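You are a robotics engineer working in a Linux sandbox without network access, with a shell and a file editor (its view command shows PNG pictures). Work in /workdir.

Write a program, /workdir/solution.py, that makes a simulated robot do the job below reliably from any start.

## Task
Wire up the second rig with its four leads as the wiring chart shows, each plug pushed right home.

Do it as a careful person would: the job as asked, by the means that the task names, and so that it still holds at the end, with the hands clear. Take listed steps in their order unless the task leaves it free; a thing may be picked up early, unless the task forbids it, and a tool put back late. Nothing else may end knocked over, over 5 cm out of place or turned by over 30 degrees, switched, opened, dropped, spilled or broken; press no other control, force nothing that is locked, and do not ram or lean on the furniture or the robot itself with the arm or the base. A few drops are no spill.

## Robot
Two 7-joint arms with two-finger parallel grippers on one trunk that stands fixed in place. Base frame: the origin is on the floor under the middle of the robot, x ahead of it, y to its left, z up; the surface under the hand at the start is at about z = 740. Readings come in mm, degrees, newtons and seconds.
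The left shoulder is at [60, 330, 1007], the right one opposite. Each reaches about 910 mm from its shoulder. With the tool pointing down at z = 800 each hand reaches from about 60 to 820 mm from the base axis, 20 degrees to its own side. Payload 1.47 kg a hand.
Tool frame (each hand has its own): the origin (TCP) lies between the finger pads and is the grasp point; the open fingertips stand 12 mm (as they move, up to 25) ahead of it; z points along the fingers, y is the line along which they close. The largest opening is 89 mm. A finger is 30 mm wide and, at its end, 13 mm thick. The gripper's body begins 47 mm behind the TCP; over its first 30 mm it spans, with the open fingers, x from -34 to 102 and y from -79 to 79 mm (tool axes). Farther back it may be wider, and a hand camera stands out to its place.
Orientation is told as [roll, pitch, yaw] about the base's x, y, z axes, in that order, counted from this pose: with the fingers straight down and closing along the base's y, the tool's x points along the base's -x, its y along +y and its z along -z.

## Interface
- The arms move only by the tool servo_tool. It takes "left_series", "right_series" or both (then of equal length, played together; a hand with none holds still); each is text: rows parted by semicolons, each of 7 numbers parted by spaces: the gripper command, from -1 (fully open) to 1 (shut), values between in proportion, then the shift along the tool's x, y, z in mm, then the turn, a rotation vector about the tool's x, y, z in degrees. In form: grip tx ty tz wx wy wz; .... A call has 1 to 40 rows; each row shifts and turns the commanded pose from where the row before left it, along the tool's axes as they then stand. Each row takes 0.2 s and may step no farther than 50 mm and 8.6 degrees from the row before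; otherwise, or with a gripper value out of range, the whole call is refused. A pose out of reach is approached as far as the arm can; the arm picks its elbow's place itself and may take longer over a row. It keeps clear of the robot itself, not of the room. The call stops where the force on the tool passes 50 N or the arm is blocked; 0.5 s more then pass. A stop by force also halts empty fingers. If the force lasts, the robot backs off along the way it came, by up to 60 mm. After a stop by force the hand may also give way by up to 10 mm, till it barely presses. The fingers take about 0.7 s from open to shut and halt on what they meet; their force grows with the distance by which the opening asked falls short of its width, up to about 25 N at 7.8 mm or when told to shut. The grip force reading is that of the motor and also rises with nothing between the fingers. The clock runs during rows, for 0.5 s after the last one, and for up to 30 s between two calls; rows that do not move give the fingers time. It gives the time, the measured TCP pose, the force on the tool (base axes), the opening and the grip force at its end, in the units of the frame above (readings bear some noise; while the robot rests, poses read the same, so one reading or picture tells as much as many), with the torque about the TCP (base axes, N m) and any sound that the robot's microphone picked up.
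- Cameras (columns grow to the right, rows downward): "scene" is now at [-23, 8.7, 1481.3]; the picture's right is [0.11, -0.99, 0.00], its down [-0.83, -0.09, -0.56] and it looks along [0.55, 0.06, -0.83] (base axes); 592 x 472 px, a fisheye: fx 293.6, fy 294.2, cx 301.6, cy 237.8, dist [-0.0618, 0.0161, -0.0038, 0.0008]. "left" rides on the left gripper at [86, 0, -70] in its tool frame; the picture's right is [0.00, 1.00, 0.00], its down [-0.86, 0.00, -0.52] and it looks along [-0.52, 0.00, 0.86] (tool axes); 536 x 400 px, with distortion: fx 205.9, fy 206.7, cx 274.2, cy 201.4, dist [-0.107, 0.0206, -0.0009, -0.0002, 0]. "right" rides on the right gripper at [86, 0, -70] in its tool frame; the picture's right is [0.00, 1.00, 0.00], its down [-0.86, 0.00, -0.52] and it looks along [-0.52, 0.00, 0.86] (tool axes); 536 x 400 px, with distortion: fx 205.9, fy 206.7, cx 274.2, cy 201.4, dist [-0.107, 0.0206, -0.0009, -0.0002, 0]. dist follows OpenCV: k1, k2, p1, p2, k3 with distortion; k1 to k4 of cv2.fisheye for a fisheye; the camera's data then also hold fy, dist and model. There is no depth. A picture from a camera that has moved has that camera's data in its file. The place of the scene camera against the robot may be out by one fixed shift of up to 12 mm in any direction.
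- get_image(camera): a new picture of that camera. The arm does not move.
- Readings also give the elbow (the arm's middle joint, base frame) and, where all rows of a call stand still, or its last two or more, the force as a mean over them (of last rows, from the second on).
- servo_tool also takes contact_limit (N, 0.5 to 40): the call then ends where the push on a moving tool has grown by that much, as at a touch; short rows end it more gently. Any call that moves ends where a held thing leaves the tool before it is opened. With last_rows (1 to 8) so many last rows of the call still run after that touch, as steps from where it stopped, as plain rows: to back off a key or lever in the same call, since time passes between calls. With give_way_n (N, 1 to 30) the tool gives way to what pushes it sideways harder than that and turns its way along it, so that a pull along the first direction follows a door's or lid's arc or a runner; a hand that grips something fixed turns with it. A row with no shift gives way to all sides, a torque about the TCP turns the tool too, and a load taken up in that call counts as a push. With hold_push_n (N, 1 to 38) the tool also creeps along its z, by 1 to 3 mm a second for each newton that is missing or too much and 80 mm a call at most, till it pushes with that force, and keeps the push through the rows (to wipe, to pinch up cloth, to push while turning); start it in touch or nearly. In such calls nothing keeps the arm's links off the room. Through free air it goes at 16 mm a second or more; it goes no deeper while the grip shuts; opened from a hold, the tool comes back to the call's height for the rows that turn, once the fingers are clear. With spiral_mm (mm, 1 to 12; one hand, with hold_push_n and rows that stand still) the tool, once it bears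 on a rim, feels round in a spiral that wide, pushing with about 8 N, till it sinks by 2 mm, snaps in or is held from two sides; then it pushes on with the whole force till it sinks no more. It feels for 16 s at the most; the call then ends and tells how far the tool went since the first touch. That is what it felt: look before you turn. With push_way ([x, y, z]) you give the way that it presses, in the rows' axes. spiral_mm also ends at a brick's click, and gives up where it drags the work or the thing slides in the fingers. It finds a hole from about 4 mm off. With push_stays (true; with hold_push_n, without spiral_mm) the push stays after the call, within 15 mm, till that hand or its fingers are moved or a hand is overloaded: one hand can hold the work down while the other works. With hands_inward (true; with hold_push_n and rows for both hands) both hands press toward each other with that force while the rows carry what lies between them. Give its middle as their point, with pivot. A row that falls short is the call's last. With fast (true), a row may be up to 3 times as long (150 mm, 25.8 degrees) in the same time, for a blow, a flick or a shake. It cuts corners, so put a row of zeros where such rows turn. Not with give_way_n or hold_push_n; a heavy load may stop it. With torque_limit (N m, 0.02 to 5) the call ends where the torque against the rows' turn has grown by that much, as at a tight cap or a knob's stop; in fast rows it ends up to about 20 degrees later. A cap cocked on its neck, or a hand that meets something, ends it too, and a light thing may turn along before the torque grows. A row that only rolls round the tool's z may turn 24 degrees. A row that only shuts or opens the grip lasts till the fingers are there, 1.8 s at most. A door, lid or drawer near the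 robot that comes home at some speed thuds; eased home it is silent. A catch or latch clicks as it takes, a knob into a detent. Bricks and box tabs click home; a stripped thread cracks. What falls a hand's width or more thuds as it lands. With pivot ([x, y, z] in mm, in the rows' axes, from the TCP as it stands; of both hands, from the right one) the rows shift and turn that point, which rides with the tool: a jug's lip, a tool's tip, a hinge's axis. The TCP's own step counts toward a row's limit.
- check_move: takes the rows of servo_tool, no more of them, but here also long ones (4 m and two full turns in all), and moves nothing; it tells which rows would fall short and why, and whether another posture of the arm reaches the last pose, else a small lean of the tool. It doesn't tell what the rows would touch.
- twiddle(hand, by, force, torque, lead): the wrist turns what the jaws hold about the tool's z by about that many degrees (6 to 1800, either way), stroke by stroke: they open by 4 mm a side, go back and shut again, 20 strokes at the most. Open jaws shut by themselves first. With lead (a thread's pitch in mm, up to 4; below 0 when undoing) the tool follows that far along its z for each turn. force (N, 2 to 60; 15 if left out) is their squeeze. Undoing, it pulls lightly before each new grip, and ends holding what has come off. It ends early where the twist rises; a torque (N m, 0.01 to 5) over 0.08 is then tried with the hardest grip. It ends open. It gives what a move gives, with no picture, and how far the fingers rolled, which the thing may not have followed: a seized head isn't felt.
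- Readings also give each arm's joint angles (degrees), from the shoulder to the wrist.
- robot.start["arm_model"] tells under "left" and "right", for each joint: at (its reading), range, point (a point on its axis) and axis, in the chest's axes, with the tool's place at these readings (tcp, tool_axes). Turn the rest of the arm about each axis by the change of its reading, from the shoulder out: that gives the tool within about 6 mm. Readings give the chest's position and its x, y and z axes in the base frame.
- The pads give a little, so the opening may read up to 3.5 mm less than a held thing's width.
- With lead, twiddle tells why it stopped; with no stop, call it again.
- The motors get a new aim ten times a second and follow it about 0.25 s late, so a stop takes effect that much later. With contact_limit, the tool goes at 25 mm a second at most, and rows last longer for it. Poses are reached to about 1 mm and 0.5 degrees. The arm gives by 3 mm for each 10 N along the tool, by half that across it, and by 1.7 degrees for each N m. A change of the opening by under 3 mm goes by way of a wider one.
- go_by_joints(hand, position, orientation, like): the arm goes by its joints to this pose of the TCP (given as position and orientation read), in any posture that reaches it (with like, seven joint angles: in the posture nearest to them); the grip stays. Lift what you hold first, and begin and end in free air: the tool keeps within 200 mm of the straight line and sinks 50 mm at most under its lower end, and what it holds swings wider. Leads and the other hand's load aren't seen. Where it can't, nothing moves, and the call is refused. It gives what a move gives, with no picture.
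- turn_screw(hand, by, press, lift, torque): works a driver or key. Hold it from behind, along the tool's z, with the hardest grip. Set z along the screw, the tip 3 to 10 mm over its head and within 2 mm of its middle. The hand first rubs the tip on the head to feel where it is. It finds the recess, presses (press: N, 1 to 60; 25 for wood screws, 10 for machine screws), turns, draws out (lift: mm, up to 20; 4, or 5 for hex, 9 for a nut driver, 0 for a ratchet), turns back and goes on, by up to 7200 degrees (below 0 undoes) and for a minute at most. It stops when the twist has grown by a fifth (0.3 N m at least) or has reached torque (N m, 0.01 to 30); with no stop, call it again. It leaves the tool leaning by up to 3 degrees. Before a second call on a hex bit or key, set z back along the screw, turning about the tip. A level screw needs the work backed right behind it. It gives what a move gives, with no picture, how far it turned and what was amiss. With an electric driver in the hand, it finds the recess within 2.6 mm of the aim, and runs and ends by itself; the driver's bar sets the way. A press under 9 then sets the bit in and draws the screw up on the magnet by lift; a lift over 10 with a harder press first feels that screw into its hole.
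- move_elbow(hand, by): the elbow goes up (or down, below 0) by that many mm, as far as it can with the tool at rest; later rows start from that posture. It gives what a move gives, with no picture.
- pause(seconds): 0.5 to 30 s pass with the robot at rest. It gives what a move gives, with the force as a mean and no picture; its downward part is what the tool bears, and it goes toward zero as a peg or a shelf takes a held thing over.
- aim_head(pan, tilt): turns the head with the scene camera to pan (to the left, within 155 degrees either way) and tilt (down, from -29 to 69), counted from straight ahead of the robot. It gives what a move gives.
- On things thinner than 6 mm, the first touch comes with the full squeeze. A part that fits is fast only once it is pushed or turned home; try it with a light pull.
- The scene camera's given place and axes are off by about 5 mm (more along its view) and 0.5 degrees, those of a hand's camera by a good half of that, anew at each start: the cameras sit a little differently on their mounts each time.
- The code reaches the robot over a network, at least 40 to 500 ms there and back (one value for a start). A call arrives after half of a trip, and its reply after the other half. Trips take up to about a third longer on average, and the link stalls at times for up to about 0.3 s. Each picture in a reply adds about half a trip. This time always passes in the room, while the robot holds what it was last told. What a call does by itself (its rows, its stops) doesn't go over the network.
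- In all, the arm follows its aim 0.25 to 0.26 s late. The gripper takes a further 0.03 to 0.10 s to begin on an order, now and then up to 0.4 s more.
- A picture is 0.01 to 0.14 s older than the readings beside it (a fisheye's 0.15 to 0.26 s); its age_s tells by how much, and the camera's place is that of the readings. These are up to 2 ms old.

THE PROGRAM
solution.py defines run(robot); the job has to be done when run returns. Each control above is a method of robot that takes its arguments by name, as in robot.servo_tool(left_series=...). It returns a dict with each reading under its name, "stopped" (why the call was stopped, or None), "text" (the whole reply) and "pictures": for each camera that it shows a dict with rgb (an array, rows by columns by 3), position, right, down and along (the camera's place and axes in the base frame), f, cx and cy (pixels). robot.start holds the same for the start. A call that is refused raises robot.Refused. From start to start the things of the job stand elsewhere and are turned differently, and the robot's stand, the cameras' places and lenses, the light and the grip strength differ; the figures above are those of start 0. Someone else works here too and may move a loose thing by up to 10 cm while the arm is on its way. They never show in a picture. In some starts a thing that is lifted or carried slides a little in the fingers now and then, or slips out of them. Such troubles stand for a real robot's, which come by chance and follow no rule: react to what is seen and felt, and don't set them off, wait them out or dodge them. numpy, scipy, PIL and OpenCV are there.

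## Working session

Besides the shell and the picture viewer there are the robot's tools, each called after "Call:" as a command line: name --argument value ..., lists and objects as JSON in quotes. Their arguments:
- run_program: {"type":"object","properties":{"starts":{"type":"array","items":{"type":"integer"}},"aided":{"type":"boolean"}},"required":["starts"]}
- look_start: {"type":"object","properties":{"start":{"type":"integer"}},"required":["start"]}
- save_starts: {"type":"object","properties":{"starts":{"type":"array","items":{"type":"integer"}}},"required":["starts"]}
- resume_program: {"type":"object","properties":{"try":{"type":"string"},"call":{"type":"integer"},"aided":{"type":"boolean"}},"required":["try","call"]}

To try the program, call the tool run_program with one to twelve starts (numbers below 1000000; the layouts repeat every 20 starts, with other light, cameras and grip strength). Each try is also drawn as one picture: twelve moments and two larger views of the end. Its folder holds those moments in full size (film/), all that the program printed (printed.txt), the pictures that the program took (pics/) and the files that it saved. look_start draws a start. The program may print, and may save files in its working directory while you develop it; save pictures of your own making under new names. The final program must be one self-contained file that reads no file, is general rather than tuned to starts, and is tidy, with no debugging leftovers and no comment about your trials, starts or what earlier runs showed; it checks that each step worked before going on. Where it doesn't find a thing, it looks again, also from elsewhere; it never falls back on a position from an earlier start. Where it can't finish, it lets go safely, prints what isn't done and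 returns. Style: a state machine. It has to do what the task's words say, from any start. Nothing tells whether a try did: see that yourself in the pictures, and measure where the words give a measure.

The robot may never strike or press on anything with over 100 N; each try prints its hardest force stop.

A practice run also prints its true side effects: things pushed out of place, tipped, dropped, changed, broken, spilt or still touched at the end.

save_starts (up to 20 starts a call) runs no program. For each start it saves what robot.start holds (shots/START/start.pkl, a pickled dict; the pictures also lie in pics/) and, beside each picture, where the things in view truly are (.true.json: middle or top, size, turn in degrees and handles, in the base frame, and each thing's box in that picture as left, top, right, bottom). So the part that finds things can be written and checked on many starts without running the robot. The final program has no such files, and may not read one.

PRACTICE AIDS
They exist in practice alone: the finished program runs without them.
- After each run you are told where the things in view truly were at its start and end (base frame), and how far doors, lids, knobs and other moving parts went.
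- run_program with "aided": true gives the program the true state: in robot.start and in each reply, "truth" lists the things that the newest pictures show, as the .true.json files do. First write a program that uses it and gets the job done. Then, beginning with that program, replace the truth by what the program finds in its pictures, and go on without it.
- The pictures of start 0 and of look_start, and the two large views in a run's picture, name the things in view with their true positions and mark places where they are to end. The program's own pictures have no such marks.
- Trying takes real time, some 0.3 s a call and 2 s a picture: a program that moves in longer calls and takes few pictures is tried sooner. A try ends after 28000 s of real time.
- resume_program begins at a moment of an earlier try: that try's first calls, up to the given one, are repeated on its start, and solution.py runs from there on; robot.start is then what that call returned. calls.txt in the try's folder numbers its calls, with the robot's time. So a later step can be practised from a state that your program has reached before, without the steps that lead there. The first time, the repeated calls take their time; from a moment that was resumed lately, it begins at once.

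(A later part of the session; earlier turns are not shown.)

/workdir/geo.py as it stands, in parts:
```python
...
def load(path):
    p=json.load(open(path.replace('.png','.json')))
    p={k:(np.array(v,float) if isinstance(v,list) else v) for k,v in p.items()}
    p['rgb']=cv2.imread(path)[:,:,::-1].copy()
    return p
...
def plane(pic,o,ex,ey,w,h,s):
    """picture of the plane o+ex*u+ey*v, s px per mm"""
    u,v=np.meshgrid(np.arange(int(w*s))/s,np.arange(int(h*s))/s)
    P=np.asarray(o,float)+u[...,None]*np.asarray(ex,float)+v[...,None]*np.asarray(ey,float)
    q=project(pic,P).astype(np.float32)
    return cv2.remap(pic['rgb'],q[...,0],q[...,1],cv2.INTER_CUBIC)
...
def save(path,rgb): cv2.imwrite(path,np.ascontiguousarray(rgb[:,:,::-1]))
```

```bash
cd /workdir; cut -c1-230 runs/004_start0/printed.txt | sed 's/\[0, 0, 0, 0, 0, 0\]/Z/' | head -100
```

```text
go right [ 380 -380 1000] [0, 0, 0] -> [379.9, -379.8, 998.9] [0.2, 0.1, 0.1] F [0.3, 0.5, -0.2] T [-0.03, -0.02, 0.02] w 88.4 0.0 None 2.1
go left [480 320 800] [0, 0, 0] -> [478.6, 319.4, 798.9] [0.0, 0.1, 0.1] F [0.1, 0.8, 0.0] T [0.01, 0.02, 0.0] w 88.6 0.1 None 5.6
raw left 1xZ {} -> [478.9, 319.4, 799.4] [0.0, 0.0, 0.0] F [-0.4, 0.0, 0.2] T [0.01, -0.02, -0.03] w 88.6 0.0 None 6.6
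raw left 1xZ {} -> [478.9, 319.3, 799.4] [0.0, 0.0, 0.0] F [0.6, -0.1, -0.4] T [-0.06, 0.0, 0.0] w 88.6 0.1 None 7.6
raw left 1xZ {} -> [478.9, 319.4, 799.4] [0.0, 0.0, 0.0] F [0.8, -0.5, 0.7] T [0.0, -0.01, -0.01] w 88.6 0.0 None 8.7
go left [480 320 800] [0, 0, 0] -> [479.9, 319.3, 800.6] [0.0, 0.0, 0.0] F [0.1, 0.5, 0.4] T [0.01, 0.02, -0.02] w 88.6 0.0 None 9.6
go left [480 320 800] [0, 0, 0] -> [480.5, 319.9, 799.8] [0.0, 0.0, 0.0] F [0.4, -0.4, 0.5] T [0.04, 0.02, -0.03] w 88.6 0.0 None 10.6
go left [480 320 800] [0, 0, 0] -> [480.2, 320.1, 799.8] [0.0, 0.0, 0.0] F [0.7, -0.5, 0.0] T [0.0, 0.0, 0.02] w 88.6 0.0 None 11.6
raw left 1x[0.5, 0, 0, 0, 0, 0] {} -> [479.9, 321.2, 800.1] [0.0, 0.0, 0.0] F [0.0, -0.2, -1.3] T [-0.01, 0.04, -0.01] w 88.6 0.0 None 12.6
raw left 1x[0.5, 0, 0, 0, 0, 0] {} -> [478.9, 320.9, 800.0] [0.0, 0.0, 0.0] F [0.4, 0.3, -0.8] T [-0.01, -0.01, 0.0] w 88.6 0.1 None 13.6
raw left 1x[0.5, 0, 0, 0, 0, 0] {} -> [479.0, 321.0, 800.0] [0.0, 0.0, 0.0] F [0.2, 0.1, 0.6] T [0.01, 0.0, -0.01] w 88.6 0.0 None 14.6
raw left 1x[0.5, 0, 0, 0, 0, 0] {} -> [478.1, 321.8, 800.1] [0.0, 0.0, 0.0] F [-0.3, -0.5, -0.4] T [0.02, -0.02, -0.01] w 88.6 0.0 None 15.6
raw left 1x[-0.5, 0, 0, 0, 0, 0] {} -> [479.2, 321.7, 799.9] [0.0, 0.0, 0.1] F [0.5, 0.3, 0.2] T [-0.04, 0.05, -0.01] w 88.6 0.2 None 16.6
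raw left 1x[-0.5, 0, 0, 0, 0, 0] {} -> [479.2, 321.5, 799.9] [0.0, 0.0, 0.0] F [-1.3, 0.6, 0.2] T [0.01, -0.02, 0.0] w 88.6 0.0 None 17.6
raw left 1x[-0.5, 0, 0, 0, 0, 0] {} -> [480.2, 322.0, 801.2] [0.0, 0.0, 0.0] F [0.3, 0.7, -0.6] T [0.02, -0.02, 0.01] w 88.6 0.0 None 18.6
raw left 1x[-0.5, 0, 0, 0, 0, 0] {} -> [480.0, 321.9, 799.8] [0.0, 0.0, 0.1] F [0.1, 0.6, -1.5] T [-0.03, -0.03, -0.01] w 88.6 0.1 None 19.6
raw left 1x[0, 0.5, 0, 0, 0, 0] {} -> [481.1, 322.0, 800.1] [0.0, 0.0, 0.1] F [-0.1, 0.4, 0.7] T [0.0, -0.03, -0.01] w 88.6 0.1 None 20.6
raw left 1x[0, 0.5, 0, 0, 0, 0] {} -> [481.0, 321.9, 800.1] [0.0, 0.0, 0.0] F [0.0, -0.8, 0.6] T [0.0, -0.01, 0.0] w 88.6 0.0 None 21.6
raw left 1x[0, 0.5, 0, 0, 0, 0] {} -> [480.8, 323.0, 800.0] [0.0, 0.0, 0.1] F [-0.1, -0.7, 0.4] T [-0.03, -0.05, 0.01] w 88.6 0.1 None 22.6
raw left 1x[0, 0.5, 0, 0, 0, 0] {} -> [480.8, 323.9, 800.2] [0.0, 0.0, 0.1] F [0.3, 0.1, 0.0] T [0.02, 0.03, 0.01] w 88.6 0.1 None 23.6
raw left 1x[0, -0.5, 0, 0, 0, 0] {} -> [480.7, 323.0, 799.8] [0.0, 0.0, 0.0] F [-0.1, 0.6, -0.3] T [0.01, 0.03, 0.02] w 88.6 0.1 None 24.7
raw left 1x[0, -0.5, 0, 0, 0, 0] {} -> [481.0, 322.0, 799.9] [0.0, 0.0, 0.0] F [-0.8, -0.1, -0.2] T [-0.01, -0.02, -0.02] w 88.6 0.0 None 25.7
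raw left 1x[0, -0.5, 0, 0, 0, 0] {} -> [481.0, 322.1, 799.9] [0.0, 0.0, 0.0] F [0.0, 0.7, -0.2] T [-0.02, 0.0, 0.0] w 88.6 0.0 None 26.7
raw left 1x[0, -0.5, 0, 0, 0, 0] {} -> [481.0, 322.1, 799.9] [0.0, 0.0, 0.0] F [-0.1, 0.6, 0.9] T [-0.01, 0.02, 0.04] w 88.6 0.0 None 27.6
raw left 1x[0, 0, 0.5, 0, 0, 0] {} -> [481.0, 322.1, 799.9] [0.0, 0.0, 0.0] F [0.1, -0.4, -0.4] T [0.0, 0.04, 0.01] w 88.6 0.0 None 28.7
raw left 1x[0, 0, 0.5, 0, 0, 0] {} -> [480.8, 321.8, 798.8] [0.0, 0.0, 0.1] F [-0.3, 0.0, 0.2] T [0.01, 0.02, -0.01] w 88.6 0.1 None 29.7
raw left 1x[0, 0, 0.5, 0, 0, 0] {} -> [480.9, 321.8, 797.7] [0.0, 0.0, 0.0] F [0.4, -0.3, 0.5] T [0.02, 0.01, 0.04] w 88.6 0.0 None 30.8
raw left 1x[0, 0, 0.5, 0, 0, 0] {} -> [480.9, 321.8, 797.8] [0.0, 0.0, 0.0] F [-0.4, -0.1, 0.0] T [-0.02, -0.02, -0.01] w 88.6 0.1 None 31.8
raw left 1x[0, 0, -0.5, 0, 0, 0] {} -> [480.9, 321.9, 797.8] [0.0, 0.0, 0.0] F [-0.2, 0.4, 0.1] T [-0.02, -0.02, -0.03] w 88.6 0.0 None 32.8
raw left 1x[0, 0, -0.5, 0, 0, 0] {} -> [480.1, 322.2, 798.6] [0.0, 0.0, 0.0] F [0.5, -0.4, -0.7] T [0.04, -0.04, -0.03] w 88.6 0.0 None 33.9
raw left 1x[0, 0, -0.5, 0, 0, 0] {} -> [480.2, 321.3, 799.5] [0.0, 0.0, 0.0] F [-0.2, 0.2, -0.6] T [-0.01, 0.01, 0.01] w 88.6 0.0 None 34.9
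raw left 1x[0, 0, -0.5, 0, 0, 0] {} -> [480.5, 322.3, 800.8] [0.0, 0.0, 0.0] F [0.4, 0.1, 0.4] T [0.02, -0.01, 0.03] w 88.6 0.2 None 35.9
raw left 1xZ {} -> [480.4, 322.4, 800.7] [0.0, 0.0, 0.0] F [-0.8, 0.3, -0.5] T [0.0, -0.02, -0.02] w 88.6 0.1 None 36.9
go left [480 320 775] [0, 0, 0] -> [481.7, 319.5, 774.2] [0.0, 0.1, 0.0] F [0.1, -0.6, 0.3] T [0.04, 0.04, 0.0] w 88.6 0.0 None 37.9
raw left 20x[0, 0, 1.5, 0, 0, 0] {'contact_limit': 3} -> [480.0, 318.7, 752.3] [0.0, 0.0, 0.1] F [0.5, 0.0, 0.6] T [-0.01, 0.0, -0.01] w 88.6 0.2 stopped in row 18 (left hand): the force on the tool changed by as much as was asked
      ["stopped in row 18 (left hand): the force on the tool changed by as much as was asked; the commanded pose now lies on the row's line, as far along as the tool got"]
raw left 3xZ {} -> [480.0, 318.7, 752.3] [0.0, 0.0, 0.0] F [-0.2, 0.9, 0.8] T [-0.01, 0.01, -0.02] w 88.6 0.2 None 43.7
go left [480 320 790] [0, 0, 0] -> [481.4, 320.3, 787.5] [0.0, -0.1, 0.1] F [0.1, -0.6, 0.1] T [-0.03, 0.01, -0.01] w 88.6 0.1 None 44.7
raw left 1xZ {} -> [481.4, 319.9, 787.3] [0.0, 0.0, 0.0] F [0.4, -0.4, -1.2] T [-0.01, 0.03, 0.02] w 66.8 0.0 None 46.0
go left [480 320 775] [0, 0, 0] -> [480.5, 319.7, 776.3] [0.0, 0.0, 0.0] F [0.1, 0.0, 0.0] T [-0.03, -0.01, -0.02] w 66.8 0.0 None 47.0
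raw left 20x[0, 0, 1.5, 0, 0, 0] {'contact_limit': 3} -> [478.9, 320.4, 759.7] [0.0, 0.0, 0.0] F [-0.1, -0.2, 0.9] T [-0.03, 0.01, -0.01] w 66.8 0.1 stopped in row 13 (left hand): the force on the tool changed by as much as was as
      ["stopped in row 13 (left hand): the force on the tool changed by as much as was asked; the commanded pose now lies on the row's line, as far along as the tool got"]
raw left 3xZ {} -> [478.9, 320.3, 759.7] [0.0, 0.0, 0.0] F [-0.8, 0.0, -0.4] T [-0.02, 0.01, 0.0] w 66.8 0.0 None 51.8
go left [480 320 790] [0, 0, 0] -> [479.3, 320.2, 790.7] [0.0, -0.1, 0.1] F [0.4, 0.1, 0.4] T [-0.02, 0.02, 0.0] w 66.8 0.1 None 52.8
raw left 1xZ {} -> [479.2, 320.2, 790.4] [0.0, 0.0, 0.1] F [0.4, -1.3, 0.3] T [-0.05, -0.01, -0.01] w 44.9 0.0 None 54.0
go left [480 320 775] [0, 0, 0] -> [479.7, 321.8, 774.4] [0.0, 0.1, 0.0] F [-0.3, 0.0, 0.0] T [-0.01, -0.03, -0.02] w 44.9 0.0 None 55.0
raw left 20x[0, 0, 1.5, 0, 0, 0] {'contact_limit': 3} -> [480.3, 319.8, 763.6] [0.0, 0.0, 0.1] F [0.0, 0.6, -0.4] T [-0.04, 0.01, 0.01] w 44.9 0.0 stopped in row 9 (left hand): the force on the tool changed by as much as was asked
      ["stopped in row 9 (left hand): the force on the tool changed by as much as was asked; the commanded pose now lies on the row's line, as far along as the tool got"]
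raw left 3xZ {} -> [480.4, 319.8, 763.7] [0.0, 0.0, 0.0] F [-0.8, 0.0, 0.2] T [-0.01, -0.02, 0.0] w 44.9 0.0 None 58.9
go left [480 320 790] [0, 0, 0] -> [479.7, 319.9, 790.8] [0.0, -0.1, 0.0] F [-0.2, 0.7, 0.8] T [0.03, 0.0, -0.02] w 44.9 0.0 None 59.9
raw left 1xZ {} -> [479.9, 319.7, 791.2] [0.0, 0.0, 0.0] F [0.1, 0.9, 0.4] T [-0.01, -0.03, 0.03] w 30.7 0.1 None 61.1
go left [480 320 775] [0, 0, 0] -> [479.3, 320.0, 775.4] [0.0, 0.0, 0.0] F [-0.2, 0.9, -0.2] T [-0.01, -0.01, -0.01] w 30.7 0.0 None 62.1
raw left 20x[0, 0, 1.5, 0, 0, 0] {'contact_limit': 3} -> [479.3, 319.9, 764.9] [0.0, 0.0, 0.0] F [-0.7, -1.1, 1.1] T [0.0, -0.01, 0.01] w 30.7 0.0 stopped in row 8 (left hand): the force on the tool changed by as much as was asked
      ["stopped in row 8 (left hand): the force on the tool changed by as much as was asked; the commanded pose now lies on the row's line, as far along as the tool got"]
raw left 3xZ {} -> [479.4, 319.9, 765.0] [0.0, 0.0, 0.0] F [0.7, -0.1, 0.2] T [-0.02, 0.03, -0.01] w 30.7 0.1 None 65.9
go left [480 320 790] [0, 0, 0] -> [479.5, 319.7, 790.6] [0.0, -0.1, 0.1] F [-0.6, 0.5, -0.1] T [-0.02, 0.0, 0.0] w 30.7 0.1 None 66.9
raw left 1xZ {} -> [479.6, 319.5, 790.4] [0.0, 0.0, 0.1] F [-0.3, 0.7, 0.6] T [-0.05, -0.04, 0.02] w 17.8 0.1 None 68.1
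go left [480 320 775] [0, 0, 0] -> [479.4, 320.3, 776.0] [0.1, 0.1, -0.3] F [-0.1, -0.3, -0.1] T [-0.01, -0.01, 0.0] w 17.8 0.1 None 69.1
raw left 20x[0, 0, 1.5, 0, 0, 0] {'contact_limit': 3} -> [481.2, 320.7, 765.4] [0.0, 0.1, -0.4] F [0.4, 0.3, 0.1] T [-0.02, 0.03, 0.04] w 17.8 0.1 stopped in row 8 (left hand): the force on the tool changed by as much as was asked
      ["stopped in row 8 (left hand): the force on the tool changed by as much as was asked; the commanded pose now lies on the row's line, as far along as the tool got"]
raw left 3xZ {} -> [481.2, 320.7, 765.4] [0.0, 0.1, -0.4] F [0.1, 0.3, -0.5] T [0.01, -0.02, 0.02] w 17.8 0.0 None 72.9
go left [480 320 790] [0, 0, 0] -> [480.6, 321.9, 790.2] [0.1, 0.1, 0.2] F [-1.1, 0.4, -0.2] T [-0.02, 0.02, 0.02] w 17.8 0.0 None 73.8
raw left 1xZ {} -> [480.7, 321.5, 790.0] [0.0, 0.1, 0.1] F [-0.6, -0.4, 1.4] T [0.02, 0.03, 0.0] w 10.7 0.1 None 75.0
go left [480 320 775] [0, 0, 0] -> [479.9, 320.3, 773.9] [0.1, -0.2, 0.0] F [-0.5, 0.0, 0.2] T [0.0, -0.01, 0.01] w 10.7 0.0 None 76.0
raw left 20x[0, 0, 1.5, 0, 0, 0] {'contact_limit': 3} -> [479.3, 319.6, 765.1] [0.1, -0.3, 0.0] F [0.0, 0.5, 0.0] T [0.02, -0.01, 0.0] w 10.7 0.1 stopped in row 9 (left hand): the force on the tool changed by as much as was asked;
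      ["stopped in row 9 (left hand): the force on the tool changed by as much as was asked; the commanded pose now lies on the row's line, as far along as the tool got"]
raw left 3xZ {} -> [479.3, 319.7, 765.1] [0.1, -0.3, 0.0] F [0.5, -0.3, 0.1] T [0.01, 0.01, -0.05] w 10.7 0.1 None 80.1
go left [480 320 790] [0, 0, 0] -> [480.0, 319.3, 790.8] [0.0, 0.2, 0.1] F [0.1, -0.2, 0.8] T [0.01, -0.03, -0.02] w 10.7 0.1 None 81.0
raw left 1xZ {} -> [479.8, 319.4, 790.9] [0.0, 0.2, 0.1] F [-0.2, -0.6, -0.3] T [-0.02, -0.05, 0.0] w 0.0 20.1 None 82.2
go left [480 320 775] [0, 0, 0] -> [480.2, 320.6, 774.4] [0.0, 0.2, 0.1] F [0.4, -0.2, 0.3] T [0.04, 0.0, -0.01] w 0.0 20.6 None 83.2
raw left 20x[0, 0, 1.5, 0, 0, 0] {'contact_limit': 3} -> [480.0, 320.1, 764.3] [0.0, 0.2, 0.1] F [-1.0, -0.8, 0.7] T [0.02, 0.01, -0.01] w 0.0 20.6 stopped in row 8 (left hand): the force on the tool changed by as much as was aske
      ["stopped in row 8 (left hand): the force on the tool changed by as much as was asked; the commanded pose now lies on the row's line, as far along as the tool got"]
raw left 3xZ {} -> [479.6, 321.2, 764.4] [0.0, 0.2, 0.1] F [-0.6, 0.8, -0.3] T [0.03, -0.01, -0.01] w 0.0 21.1 None 87.1
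go left [480 320 790] [0, 0, 0] -> [478.8, 319.0, 790.3] [0.1, -0.4, 0.0] F [0.3, -0.4, 0.3] T [-0.03, 0.02, -0.01] w 0.0 20.7 None 88.1
go left [450 320 850] [0, 0, 0] -> [451.2, 320.2, 852.4] [0.0, -0.1, -0.2] F [-0.1, 0.5, 0.4] T [-0.03, -0.03, -0.02] w 0.0 20.1 None 89.8
go left [480 370 850] [0, 0, 0] -> [480.3, 369.8, 847.3] [-0.2, 0.3, 0.1] F [1.0, 0.2, -0.4] T [-0.01, 0.03, 0.0] w 0.0 20.4 None 91.0
[89.9, -43.5, -89.7, 132.5, -51.7, 60.9, -147.8] ["left joints allow a turn about the tool's z of: [30.0, -350.0]"]
check left 370 1 left hand would fall short: row 4, 5, 6, 7, 8, 9, 10, 11, 12 (row 4: joint 7 at its end (1 is at the shoulder); short by 0.0 mm and 18.0 degrees; another posture of the arm reaches the last pose)
check left 370 -1 every row is in reach
go left [480 200 850] [0, 0, 0] -> [478.7, 200.3, 847.2] [0.0, -0.2, 0.0] F [-1.2, 1.2, -0.2] T [0.03, 0.0, 0.03] w 0.0 19.9 None 93.5
[116.3, -38.6, -94.0, 130.2, -47.7, 57.4, -128.2] ["left joints allow a turn about the tool's z of: [60.0, -330.0]"]
check left 200 1 left hand would fall short: row 5, 6, 7, 8, 9, 10, 11, 12 (row 5: joint 7 at its end (1 is at the shoulder); short by 0.0 mm and 11.0 degrees; another posture of the arm reaches the last pose)
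check left 200 -1 every row is in reach
go left [480  50 850] [0, 0, 0] -> [481.9, 48.7, 852.3] [0.1, 0.1, 0.1] F [-0.2, 0.6, 1.3] T [0.01, 0.02, 0.01] w 0.0 20.4 None 95.7
[149.6, -41.9, -106.0, 114.4, -46.9, 61.8, -114.5] ["left joints allow a turn about the tool's z of: [70.0, -310.0]"]
check left 50 1 left hand would fall short: row 6, 7, 8, 9, 10, 11, 12 (row 6: joint 7 at its end (1 is at the shoulder); short by 0.0 mm and 15.0 degrees; another posture of the arm reaches the last pose)
check left 50 -1 every row is in reach
go left [ 480 -100  850] [0, 0, 0] -> [479.1, -99.1, 850.7] [0.0, 0.0, -0.3] F [0.9, 0.4, 0.0] T [-0.03, -0.02, 0.02] w 0.0 20.5 None 98.7
[175.4, -64.7, -101.5, 88.7, -64.0, 80.1, -101.0] ["left joints allow a turn about the tool's z of: [70.0, -270.0]"]
check left -100 1 left hand would fall short: row 6, 7, 8, 9, 10, 11, 12 (row 6: joint 1, 7 at its end (1 is at the shoulder); short by 2.0 mm and 12.0 degrees; another posture of the arm reaches the last pose)
check left -100 -1 every row is in reach
go left [ 380  380 1000] [0, 0, 0] -> [377.9, 380.8, 1000.5] [-0.3, 0.2, 0.2] F [0.0, 0.1, 0.1] T [-0.02, 0.02, 0.03] w 0.0 20.3 None 103.6
go right [480 100 850] [0, 0, 0] -> [475.9, 102.3, 852.1] [-0.2, 0.0, 0.0] F [-0.2, -0.4, -0.4] T [0.01, 0.0, 0.0] w 88.4 0.0 None 107.0
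[66.7, 34.3, -25.7, 92.4, 16.7, 57.3, -144.2] ["right joints allow a turn about the tool's z of: [340.0, -40.0]"]
check right 100 1 every row is in reach
check right 100 -1 right hand would fall short: row 6, 7, 8, 9, 10, 11, 12 (row 6: joint 7 at its end (1 is at the shoulder); short by 0.0 mm and 12.0 degrees; another posture of the arm reaches the last pose)
go right [480 -50 850] [0, 0, 0] -> [484.5, -50.6, 850.0] [0.1, 0.0, 0.0] F [-0.2, -0.1, 0.4] T [-0.02, 0.01, 0.02] w 88.4 0.1 None 109.3
[63.1, 18.2, -31.4, 117.4, 12.7, 47.6, -155.7] ["right joints allow a turn about the tool's z of: [360.0, -20.0]"]
check right -50 1 every row is in reach
check right -50 -1 right hand would fall short: row 6, 7, 8, 9, 10, 11, 12 (row 6: joint 7 at its end (1 is at the shoulder); short by 1.0 mm and 15.0 degrees; another posture of the arm reaches the last pose)
```

```bash
cd /workdir; cat > t1.py <<'EOF'
from geo import *
import glob
f=sorted(glob.glob('runs/003_start0/pics/*left.png'))[1:]
P=[load(x) for x in f]
out=[]
for k,c,yaw,zt in [(1,[483,180,745],-10,750),(9,[483,180,745],-10,750),(2,[473,77,746],-12,746),(9,[485,136,746],-12,746),(10,[452,-48,745],-8,750),(11,[505,-155,746],32,746),(5,[505,-155,746],32,746)]:
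    a=np.radians(yaw);u=np.array([np.cos(a),np.sin(a),0]);v=np.array([-np.sin(a),np.cos(a),0])
    o=np.array([c[0],c[1],zt])+40*u+14*v
    im=plane(P[k],o,-v,-u,28,95,8)
    for t in range(0,95,5): cv2.line(im,(0,t*8),(8 if t%10 else 16,t*8),(0,255,0) if t!=40 else (255,0,255),1)
    cv2.line(im,(112,0),(112,40),(0,255,0),1)
    out.append(im)
save('v/a.png',np.hstack(out))
EOF
python3 t1.py
```

```text
(no output)
```

View /workdir/v/a.png

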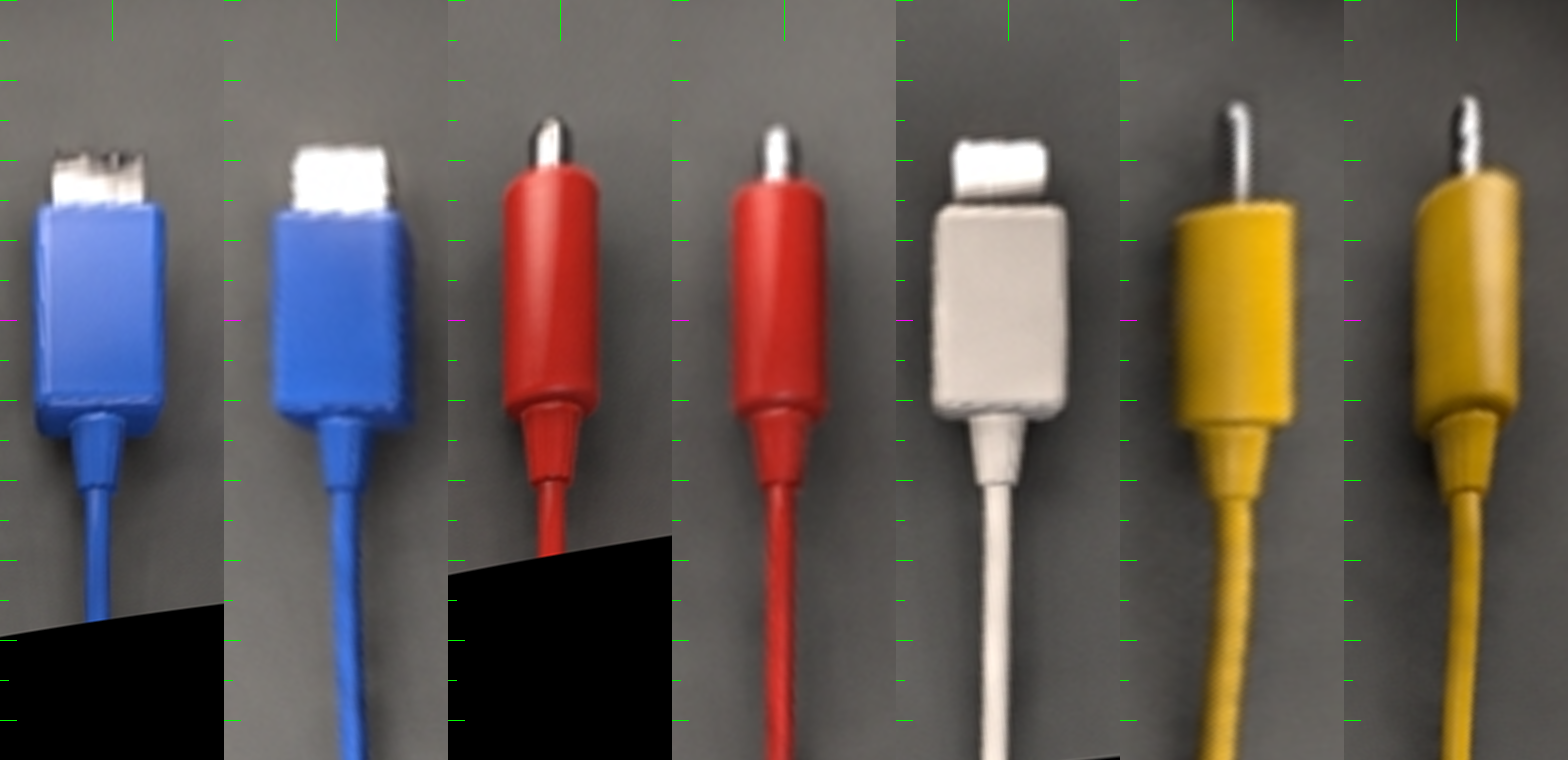

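```bash
cd /workdir; cat > base.py <<'EOF'
import numpy as np
from scipy.spatial.transform import Rotation as Rot
R0=np.diag([-1.,1,-1]); Z=[0]*6
def ori(o): return Rot.from_euler('xyz',o,degrees=True).as_matrix()@R0
class H:
    def __init__(s,robot):
        s.r=robot; s.last=robot.start; s.g={'left':-1,'right':-1}
        s.c={h:s.pose(h) for h in s.g}
    def pose(s,h): return np.array(s.last[h+'_position']),ori(s.last[h+'_orientation'])
    def show(s,tag,h):
        l=s.last
        print(tag,'->',l[h+'_position'],l[h+'_orientation'],'F',l[h+'_contact_force'],'T',l[h+'_wrist_torque'],'w',l[h+'_gripper_width'],l[h+'_grip_force'],l['clock'])
        extra=[x for x in l['text'].split('\n') if not x.startswith(('left_','right_','chest','head','clock','left joints','right joints'))]
        if extra: print('     ',extra)
    def go(s,h,p,o,step=40,**kw):
        p0,Ra=s.c[h]; Rb=ori(o); p=np.array(p,float)
        w=Rot.from_matrix(Ra.T@Rb).as_rotvec()
        n=int(max(1,np.ceil(np.linalg.norm(p-p0)/step),np.ceil(np.degrees(np.linalg.norm(w))/7)))
        rows=[];R=Ra
        for i in range(n):
            d=R.T@((p-p0)/n)
            rows.append(' '.join(f'{v:.3f}' for v in [s.g[h],*d,*np.degrees(w/n)]))
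            R=R@Rot.from_rotvec(w/n).as_matrix()
        s.last=s.r.servo_tool(**{h+'_series':';'.join(rows)},**kw)
        s.c[h]=s.pose(h) if s.last['stopped'] else (p,Rb)
        s.show(f'go {h} {np.round(p,1)} {o}',h)
        return s.last
    def raw(s,h,rows,**kw):
        s.last=s.r.servo_tool(**{h+'_series':';'.join(' '.join(f'{v:.3f}' for v in [s.g[h],*r]) for r in rows)},**kw)
        s.show(f'raw {h} {len(rows)}x{rows[0]} {kw}',h)
        if kw: s.c[h]=s.pose(h)
        return s.last
    def grip(s,h,g,n=1):
        s.g[h]=g; return s.raw(h,[[0]*6]*n)
EOF
cat base.py > solution.py; cat >> solution.py <<'EOF'
def run(robot):
    h=H(robot)
    h.go('right',[380,-380,1000],[0,0,0])
    def plug(c,yaw,front,tip,sock,zc):
        u=np.array([np.cos(np.radians(yaw)),np.sin(np.radians(yaw)),0])
        p=np.array([c[0],c[1],766.5])+u*(front-19)
        h.g['left']=0.25
        h.go('left',p+[0,0,50],[0,0,yaw]); robot.get_image(camera='left')
        h.go('left',p,[0,0,yaw],step=15); robot.get_image(camera='left')
        h.grip('left',1,2); z=h.last['left_position'][2]; robot.get_image(camera='left')
        h.go('left',p+[0,0,40],[0,0,yaw],step=15); robot.get_image(camera='left')
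        q=np.array([sock[0]-19-tip,sock[1],z+765-zc])
        h.go('left',q+[-20,0,20],[0,0,0],step=20); robot.get_image(camera='left')
        h.go('left',q+[-6,0,0],[0,0,0],step=10); robot.get_image(camera='left')
        for i in range(12):
            h.go('left',q+[-2+2*i,0,0],[0,0,0])
            if h.last['left_contact_force'][0]<-12: break
        robot.get_image(camera='left')
        h.raw('left',[Z]*5,hold_push_n=20,spiral_mm=4,push_way=[-1,0,0]); robot.get_image(camera='left')
        h.raw('left',[Z]*3)
        h.grip('left',0.3,2); robot.get_image(camera='left')
        h.go('left',h.c['left'][0]+[-10,0,50],[0,0,0],step=15); robot.get_image(camera='left'); robot.get_image(camera='scene')
    plug([483,180],-10,12.5,10,[575,81.3],745)
    plug([473,77],-12,14,9,[575,211.8],746)
    h.go('left',[380,380,1000],[0,0,0])
EOF
```

```text
(no output)
```

Call:
run_program --starts '[0]'

```text
start 0: the program ran to its end; ended at 77 s after 60 calls; force stops 0; side effects: none; picture: runs/005_start0/film.png
truly, at the start (base frame, mm): red lead middle [373.0, 129.0, 743.0]; red plug middle [485.0, 136.0, 746.0], turned -102.0 degrees; red plug middle [473.0, 77.0, 746.0], turned -102.0 degrees; blue lead middle [382.0, 228.0, 742.0]; blue plug middle [494.0, 239.0, 745.0], turned -100.0 degrees; blue plug middle [483.0, 180.0, 745.0], turned -100.0 degrees; yellow lead middle [428.0, -238.0, 743.0]; yellow plug middle [505.0, -155.0, 746.0], turned -58.0 degrees; yellow plug middle [537.0, -206.0, 746.0], turned -58.0 degrees; white lead middle [350.0, -3.0, 742.0]; white plug middle [461.0, 11.0, 745.0], turned -98.0 degrees; white plug middle [452.0, -48.0, 745.0], turned -98.0 degrees; servo carton middle [365.0, 480.0, 750.0],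 turned -93.0 degrees; camera carton middle [445.0, 480.0, 748.0], turned -90.0 degrees; bearing carton middle [525.0, 480.0, 748.0], turned -86.0 degrees
truly, at the end (base frame, mm): red lead middle [443.0, 217.0, 748.0]; red plug middle [497.0, 139.0, 746.0], turned -153.0 degrees; red plug middle [557.0, 212.0, 766.0], turned -91.0 degrees; blue lead middle [450.0, 177.0, 779.0]; blue plug middle [502.0, 251.0, 745.0], turned -100.0 degrees; blue plug middle [558.0, 82.0, 766.0], turned -91.0 degrees; yellow lead middle [428.0, -238.0, 743.0]; yellow plug middle [505.0, -155.0, 746.0], turned -58.0 degrees; yellow plug middle [537.0, -206.0, 746.0], turned -58.0 degrees; white lead middle [350.0, -3.0, 742.0]; white plug middle [461.0, 11.0, 745.0], turned -98.0 degrees; white plug middle [452.0, -48.0, 745.0], turned -98.0 degrees; thick disc middle [402.0, -482.0, 746.0], turned -30.0 degrees; servo carton middle [365.0, 480.0, 750.0], turned -93.0 degrees; camera carton middle [445.0, 480.0, 748.0], turned -90.0 degrees; thick disc middle [492.0, -482.0, 746.0], turned -70.0 degrees
 [-0.03, -0.01, 0.0] w 12.3 24.6 43.5
go left [468.1  78.  806.5] [0, 0, -12] -> [468.0, 78.4, 806.0] [0.1, 0.1, -12.0] F [-0.7, -0.5, -0.4] T [-0.01, 0.0, -0.01] w 12.3 24.5 45.3
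go left [527.  211.8 805.4] [0, 0, 0] -> [526.5, 211.6, 803.9] [-0.1, 0.1, -0.1] F [-0.4, 0.0, 0.8] T [0.03, -0.02, 0.0] w 12.3 25.0 48.1
go left [541.  211.8 785.4] [0, 0, 0] -> [542.4, 211.7, 784.3] [-0.1, 0.1, 0.0] F [0.2, 0.3, -0.4] T [0.0, 0.0, -0.01] w 12.3 25.1 50.0
go left [545.  211.8 785.4] [0, 0, 0] -> [546.3, 211.2, 786.0] [-0.1, 0.0, 0.0] F [-0.7, 0.5, 1.2] T [0.01, 0.0, 0.01] w 12.3 25.1 51.3
go left [547.  211.8 785.4] [0, 0, 0] -> [547.6, 211.1, 785.9] [-0.1, 0.1, 0.0] F [-2.7, -0.1, 4.4] T [0.03, -0.02, 0.01] w 12.3 25.0 52.5
go left [549.  211.8 785.4] [0, 0, 0] -> [548.7, 211.4, 786.0] [-0.1, 0.2, -0.1] F [-4.9, 0.3, 4.2] T [0.01, -0.02, -0.03] w 12.3 24.9 53.4
go left [551.  211.8 785.4] [0, 0, 0] -> [549.6, 211.4, 786.1] [-0.1, 0.2, -0.1] F [-6.0, 0.5, 4.7] T [-0.04, 0.0, -0.02] w 12.3 24.8 54.4
go left [553.  211.8 785.4] [0, 0, 0] -> [550.5, 211.4, 786.2] [0.0, 0.4, -0.1] F [-8.5, 1.1, 6.6] T [0.02, 0.03, 0.0] w 12.3 24.9 55.4
go left [555.  211.8 785.4] [0, 0, 0] -> [551.0, 211.5, 786.2] [-0.1, 0.5, -0.3] F [-9.4, -0.6, 7.0] T [-0.02, 0.06, -0.02] w 12.3 24.6 56.4
go left [557.  211.8 785.4] [0, 0, 0] -> [553.3, 211.4, 786.0] [0.0, 0.5, -0.2] F [-9.5, -0.1, 5.8] T [0.02, 0.03, 0.0] w 12.3 24.7 57.4
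go left [559.  211.8 785.4] [0, 0, 0] -> [553.8, 211.4, 786.0] [0.0, 0.6, -0.2] F [-13.2, 0.7, 6.8] T [0.02, -0.01, -0.02] w 12.3 24.7 58.4
raw left 5x[0, 0, 0, 0, 0, 0] {'hold_push_n': 20, 'spiral_mm': 4, 'push_way': [-1, 0, 0]} -> [554.1, 211.7, 786.3] [-0.3, 0.9, -0.8] F [-0.4, 0.3, -1.4] T [-0.02, -0.23, -0.07] w 12.3 24.7 67.3
      ['the left tool went since the first touch: [0.3, 0.4, 0.2]', 'stopped in row 5 (left hand): it sank and bears again, or is held from two sides; the commanded pose is now the measured one']
raw left 3x[0, 0, 0, 0, 0, 0] {} -> [554.1, 211.7, 786.4] [-0.4, 0.9, -0.8] F [-2.0, 1.3, -0.6] T [-0.06, -0.19, -0.07] w 12.3 24.4 69.0
raw left 2x[0, 0, 0, 0, 0, 0] {} -> [553.8, 212.6, 785.8] [-0.5, 1.4, -0.8] F [-2.8, 1.9, 0.0] T [-0.01, -0.01, -0.04] w 31.0 0.0 70.5
go left [544.1 211.7 836.3] [0, 0, 0] -> [545.0, 209.4, 835.7] [-0.1, 0.3, 0.1] F [-0.5, 0.4, -0.6] T [0.03, -0.03, 0.03] w 31.6 0.0 72.5
go left [ 380.  380. 1000.] [0, 0, 0] -> [382.0, 377.0, 1005.6] [-0.1, 0.3, 0.1] F [-0.3, -0.3, 0.6] T [0.03, -0.01, 0.0] w 31.6 0.0 76.6
```

```bash
cd /workdir; cut -c1-260 runs/005_start0/printed.txt | sed 's/\[0, 0, 0, 0, 0, 0\]/Z/' | head -28; cat > mont.py <<'EOF'
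import cv2,glob,numpy as np,sys
def mont(files,out,cols=3,crop=None,scale=1,flip=True):
    ims=[]
    for x in files:
        im=cv2.imread(x)
        if 'scene' in x or 'film' in x: im=cv2.resize(im,(536,400),interpolation=cv2.INTER_AREA)
        elif flip: im=im[::-1,::-1]
        if crop: im=im[crop[1]:crop[3],crop[0]:crop[2]]
        im=cv2.resize(im,None,fx=scale,fy=scale,interpolation=cv2.INTER_CUBIC)
        cv2.putText(im,x.split('/')[-1][:-4],(3,14),0,.5,(0,255,255),1);ims.append(im)
    ims+=[ims[0]*0]*(-len(ims)%cols)
    cv2.imwrite(out,np.vstack([np.hstack(ims[k:k+cols]) for k in range(0,len(ims),cols)]))
EOF
python3 -c "
from mont import *
f=sorted(glob.glob('runs/005_start0/pics/*left.png'))[1:]
mont(f,'v/a.png',5,(160,60,370,300),1.6)
"
```

```text
go right [ 380. -380. 1000.] [0, 0, 0] -> [380.3, -380.0, 999.1] [0.1, 0.0, 0.1] F [0.2, -1.0, -0.5] T [0.01, 0.03, -0.01] w 88.4 0.1 2.3
go left [476.6 181.1 816.5] [0, 0, -10] -> [476.3, 182.8, 817.6] [0.2, 0.0, -10.0] F [0.2, 0.6, 0.1] T [0.02, 0.03, 0.0] w 33.5 0.1 4.4
go left [476.6 181.1 766.5] [0, 0, -10] -> [475.8, 180.7, 766.7] [0.2, -0.1, -10.0] F [-0.5, -0.9, 0.2] T [0.01, -0.02, -0.04] w 33.5 0.0 6.5
raw left 2xZ {} -> [475.9, 181.1, 767.1] [0.2, -0.1, -9.9] F [0.7, -0.3, -0.4] T [-0.01, -0.03, 0.0] w 17.4 25.4 8.5
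go left [476.6 181.1 806.5] [0, 0, -10] -> [474.1, 182.5, 806.5] [0.2, -0.1, -10.0] F [-1.0, -0.3, -0.6] T [-0.02, -0.03, -0.02] w 17.4 24.9 10.4
go left [526.   81.3 807.1] [0, 0, 0] -> [526.9, 81.1, 806.6] [0.1, 0.1, 0.1] F [-0.2, 0.9, -0.5] T [0.0, -0.02, 0.02] w 17.4 24.9 12.8
go left [540.   81.3 787.1] [0, 0, 0] -> [541.5, 79.9, 786.7] [0.0, 0.1, 0.1] F [0.5, 0.2, -1.0] T [0.01, 0.03, 0.0] w 17.4 24.8 14.6
go left [544.   81.3 787.1] [0, 0, 0] -> [543.1, 80.4, 786.5] [0.1, 0.4, 0.1] F [-3.1, 1.0, 0.8] T [0.05, 0.05, 0.07] w 17.4 25.1 16.1
go left [546.   81.3 787.1] [0, 0, 0] -> [544.5, 80.7, 787.2] [0.1, 0.4, 0.0] F [-5.8, 0.6, 3.2] T [0.02, 0.07, 0.02] w 17.4 24.6 17.1
go left [548.   81.3 787.1] [0, 0, 0] -> [545.5, 81.1, 787.1] [0.2, 0.5, 0.0] F [-6.7, 1.4, 3.1] T [0.03, 0.05, 0.03] w 17.4 24.5 18.1
go left [550.   81.3 787.1] [0, 0, 0] -> [546.3, 80.8, 787.2] [0.3, 0.6, 0.1] F [-10.1, 1.3, 5.2] T [0.07, 0.09, 0.05] w 17.4 24.9 19.1
go left [552.   81.3 787.1] [0, 0, 0] -> [546.5, 80.8, 787.2] [0.2, 0.6, 0.0] F [-10.3, 2.2, 5.2] T [0.02, 0.11, 0.03] w 17.4 25.0 20.1
go left [554.   81.3 787.1] [0, 0, 0] -> [549.5, 80.9, 787.2] [0.2, 0.6, 0.0] F [-10.1, 1.8, 4.1] T [-0.02, 0.07, 0.01] w 17.4 24.7 21.1
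go left [556.   81.3 787.1] [0, 0, 0] -> [551.4, 81.0, 787.2] [0.2, 0.7, 0.0] F [-10.0, 1.8, 4.9] T [0.07, 0.13, 0.02] w 17.4 24.7 22.2
      ['heard: snap']
go left [558.   81.3 787.1] [0, 0, 0] -> [551.5, 81.0, 787.3] [0.3, 1.0, -0.1] F [-13.6, 2.4, 6.0] T [0.05, 0.19, 0.04] w 17.4 25.6 23.2
raw left 5xZ {'hold_push_n': 20, 'spiral_mm': 4, 'push_way': [-1, 0, 0]} -> [552.2, 81.4, 788.7] [-0.5, 2.6, -0.7] F [-1.0, -0.1, -0.4] T [0.0, -0.01, 0.04] w 17.4 25.3 31.6
      ['the left tool went since the first touch: [0.8, 0.5, 1.2]', 'stopped in row 5 (left hand): it sank and bears again, or is held from two sides; the commanded pose is now the measured one']
raw left 3xZ {} -> [552.2, 81.4, 788.7] [-0.5, 2.6, -0.7] F [-1.5, 1.1, 0.1] T [-0.02, -0.02, 0.05] w 17.4 25.2 33.5
raw left 2xZ {} -> [552.2, 81.4, 788.7] [-0.5, 2.6, -0.7] F [-0.5, -0.3, 0.6] T [-0.03, 0.0, 0.0] w 31.4 0.0 34.9
go left [542.2  81.4 838.7] [0, 0, 0] -> [542.6, 81.0, 837.1] [0.2, 0.1, -0.2] F [1.2, 0.1, -1.1] T [0.0, 0.0, 0.03] w 31.4 0.0 36.9
go left [468.1  78.  816.5] [0, 0, -12] -> [471.2, 78.7, 818.0] [0.1, 0.0, -12.0] F [0.2, 0.4, -0.1] T [-0.02, -0.03, -0.02] w 33.1 0.0 39.5
go left [468.1  78.  766.5] [0, 0, -12] -> [469.7, 78.2, 766.3] [0.0, 0.0, -12.0] F [-0.6, -0.7, 0.7] T [0.02, -0.01, -0.01] w 33.1 0.0 41.5
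raw left 2xZ {} -> [469.6, 78.3, 766.4] [0.1, 0.0, -12.0] F [-0.6, -0.2, -0.5] T [-0.03, -0.01, 0.0] w 12.3 24.6 43.5
go left [468.1  78.  806.5] [0, 0, -12] -> [468.0, 78.4, 806.0] [0.1, 0.1, -12.0] F [-0.7, -0.5, -0.4] T [-0.01, 0.0, -0.01] w 12.3 24.5 45.3
go left [527.  211.8 805.4] [0, 0, 0] -> [526.5, 211.6, 803.9] [-0.1, 0.1, -0.1] F [-0.4, 0.0, 0.8] T [0.03, -0.02, 0.0] w 12.3 25.0 48.1
go left [541.  211.8 785.4] [0, 0, 0] -> [542.4, 211.7, 784.3] [-0.1, 0.1, 0.0] F [0.2, 0.3, -0.4] T [0.0, 0.0, -0.01] w 12.3 25.1 50.0
go left [545.  211.8 785.4] [0, 0, 0] -> [546.3, 211.2, 786.0] [-0.1, 0.0, 0.0] F [-0.7, 0.5, 1.2] T [0.01, 0.0, 0.01] w 12.3 25.1 51.3
```

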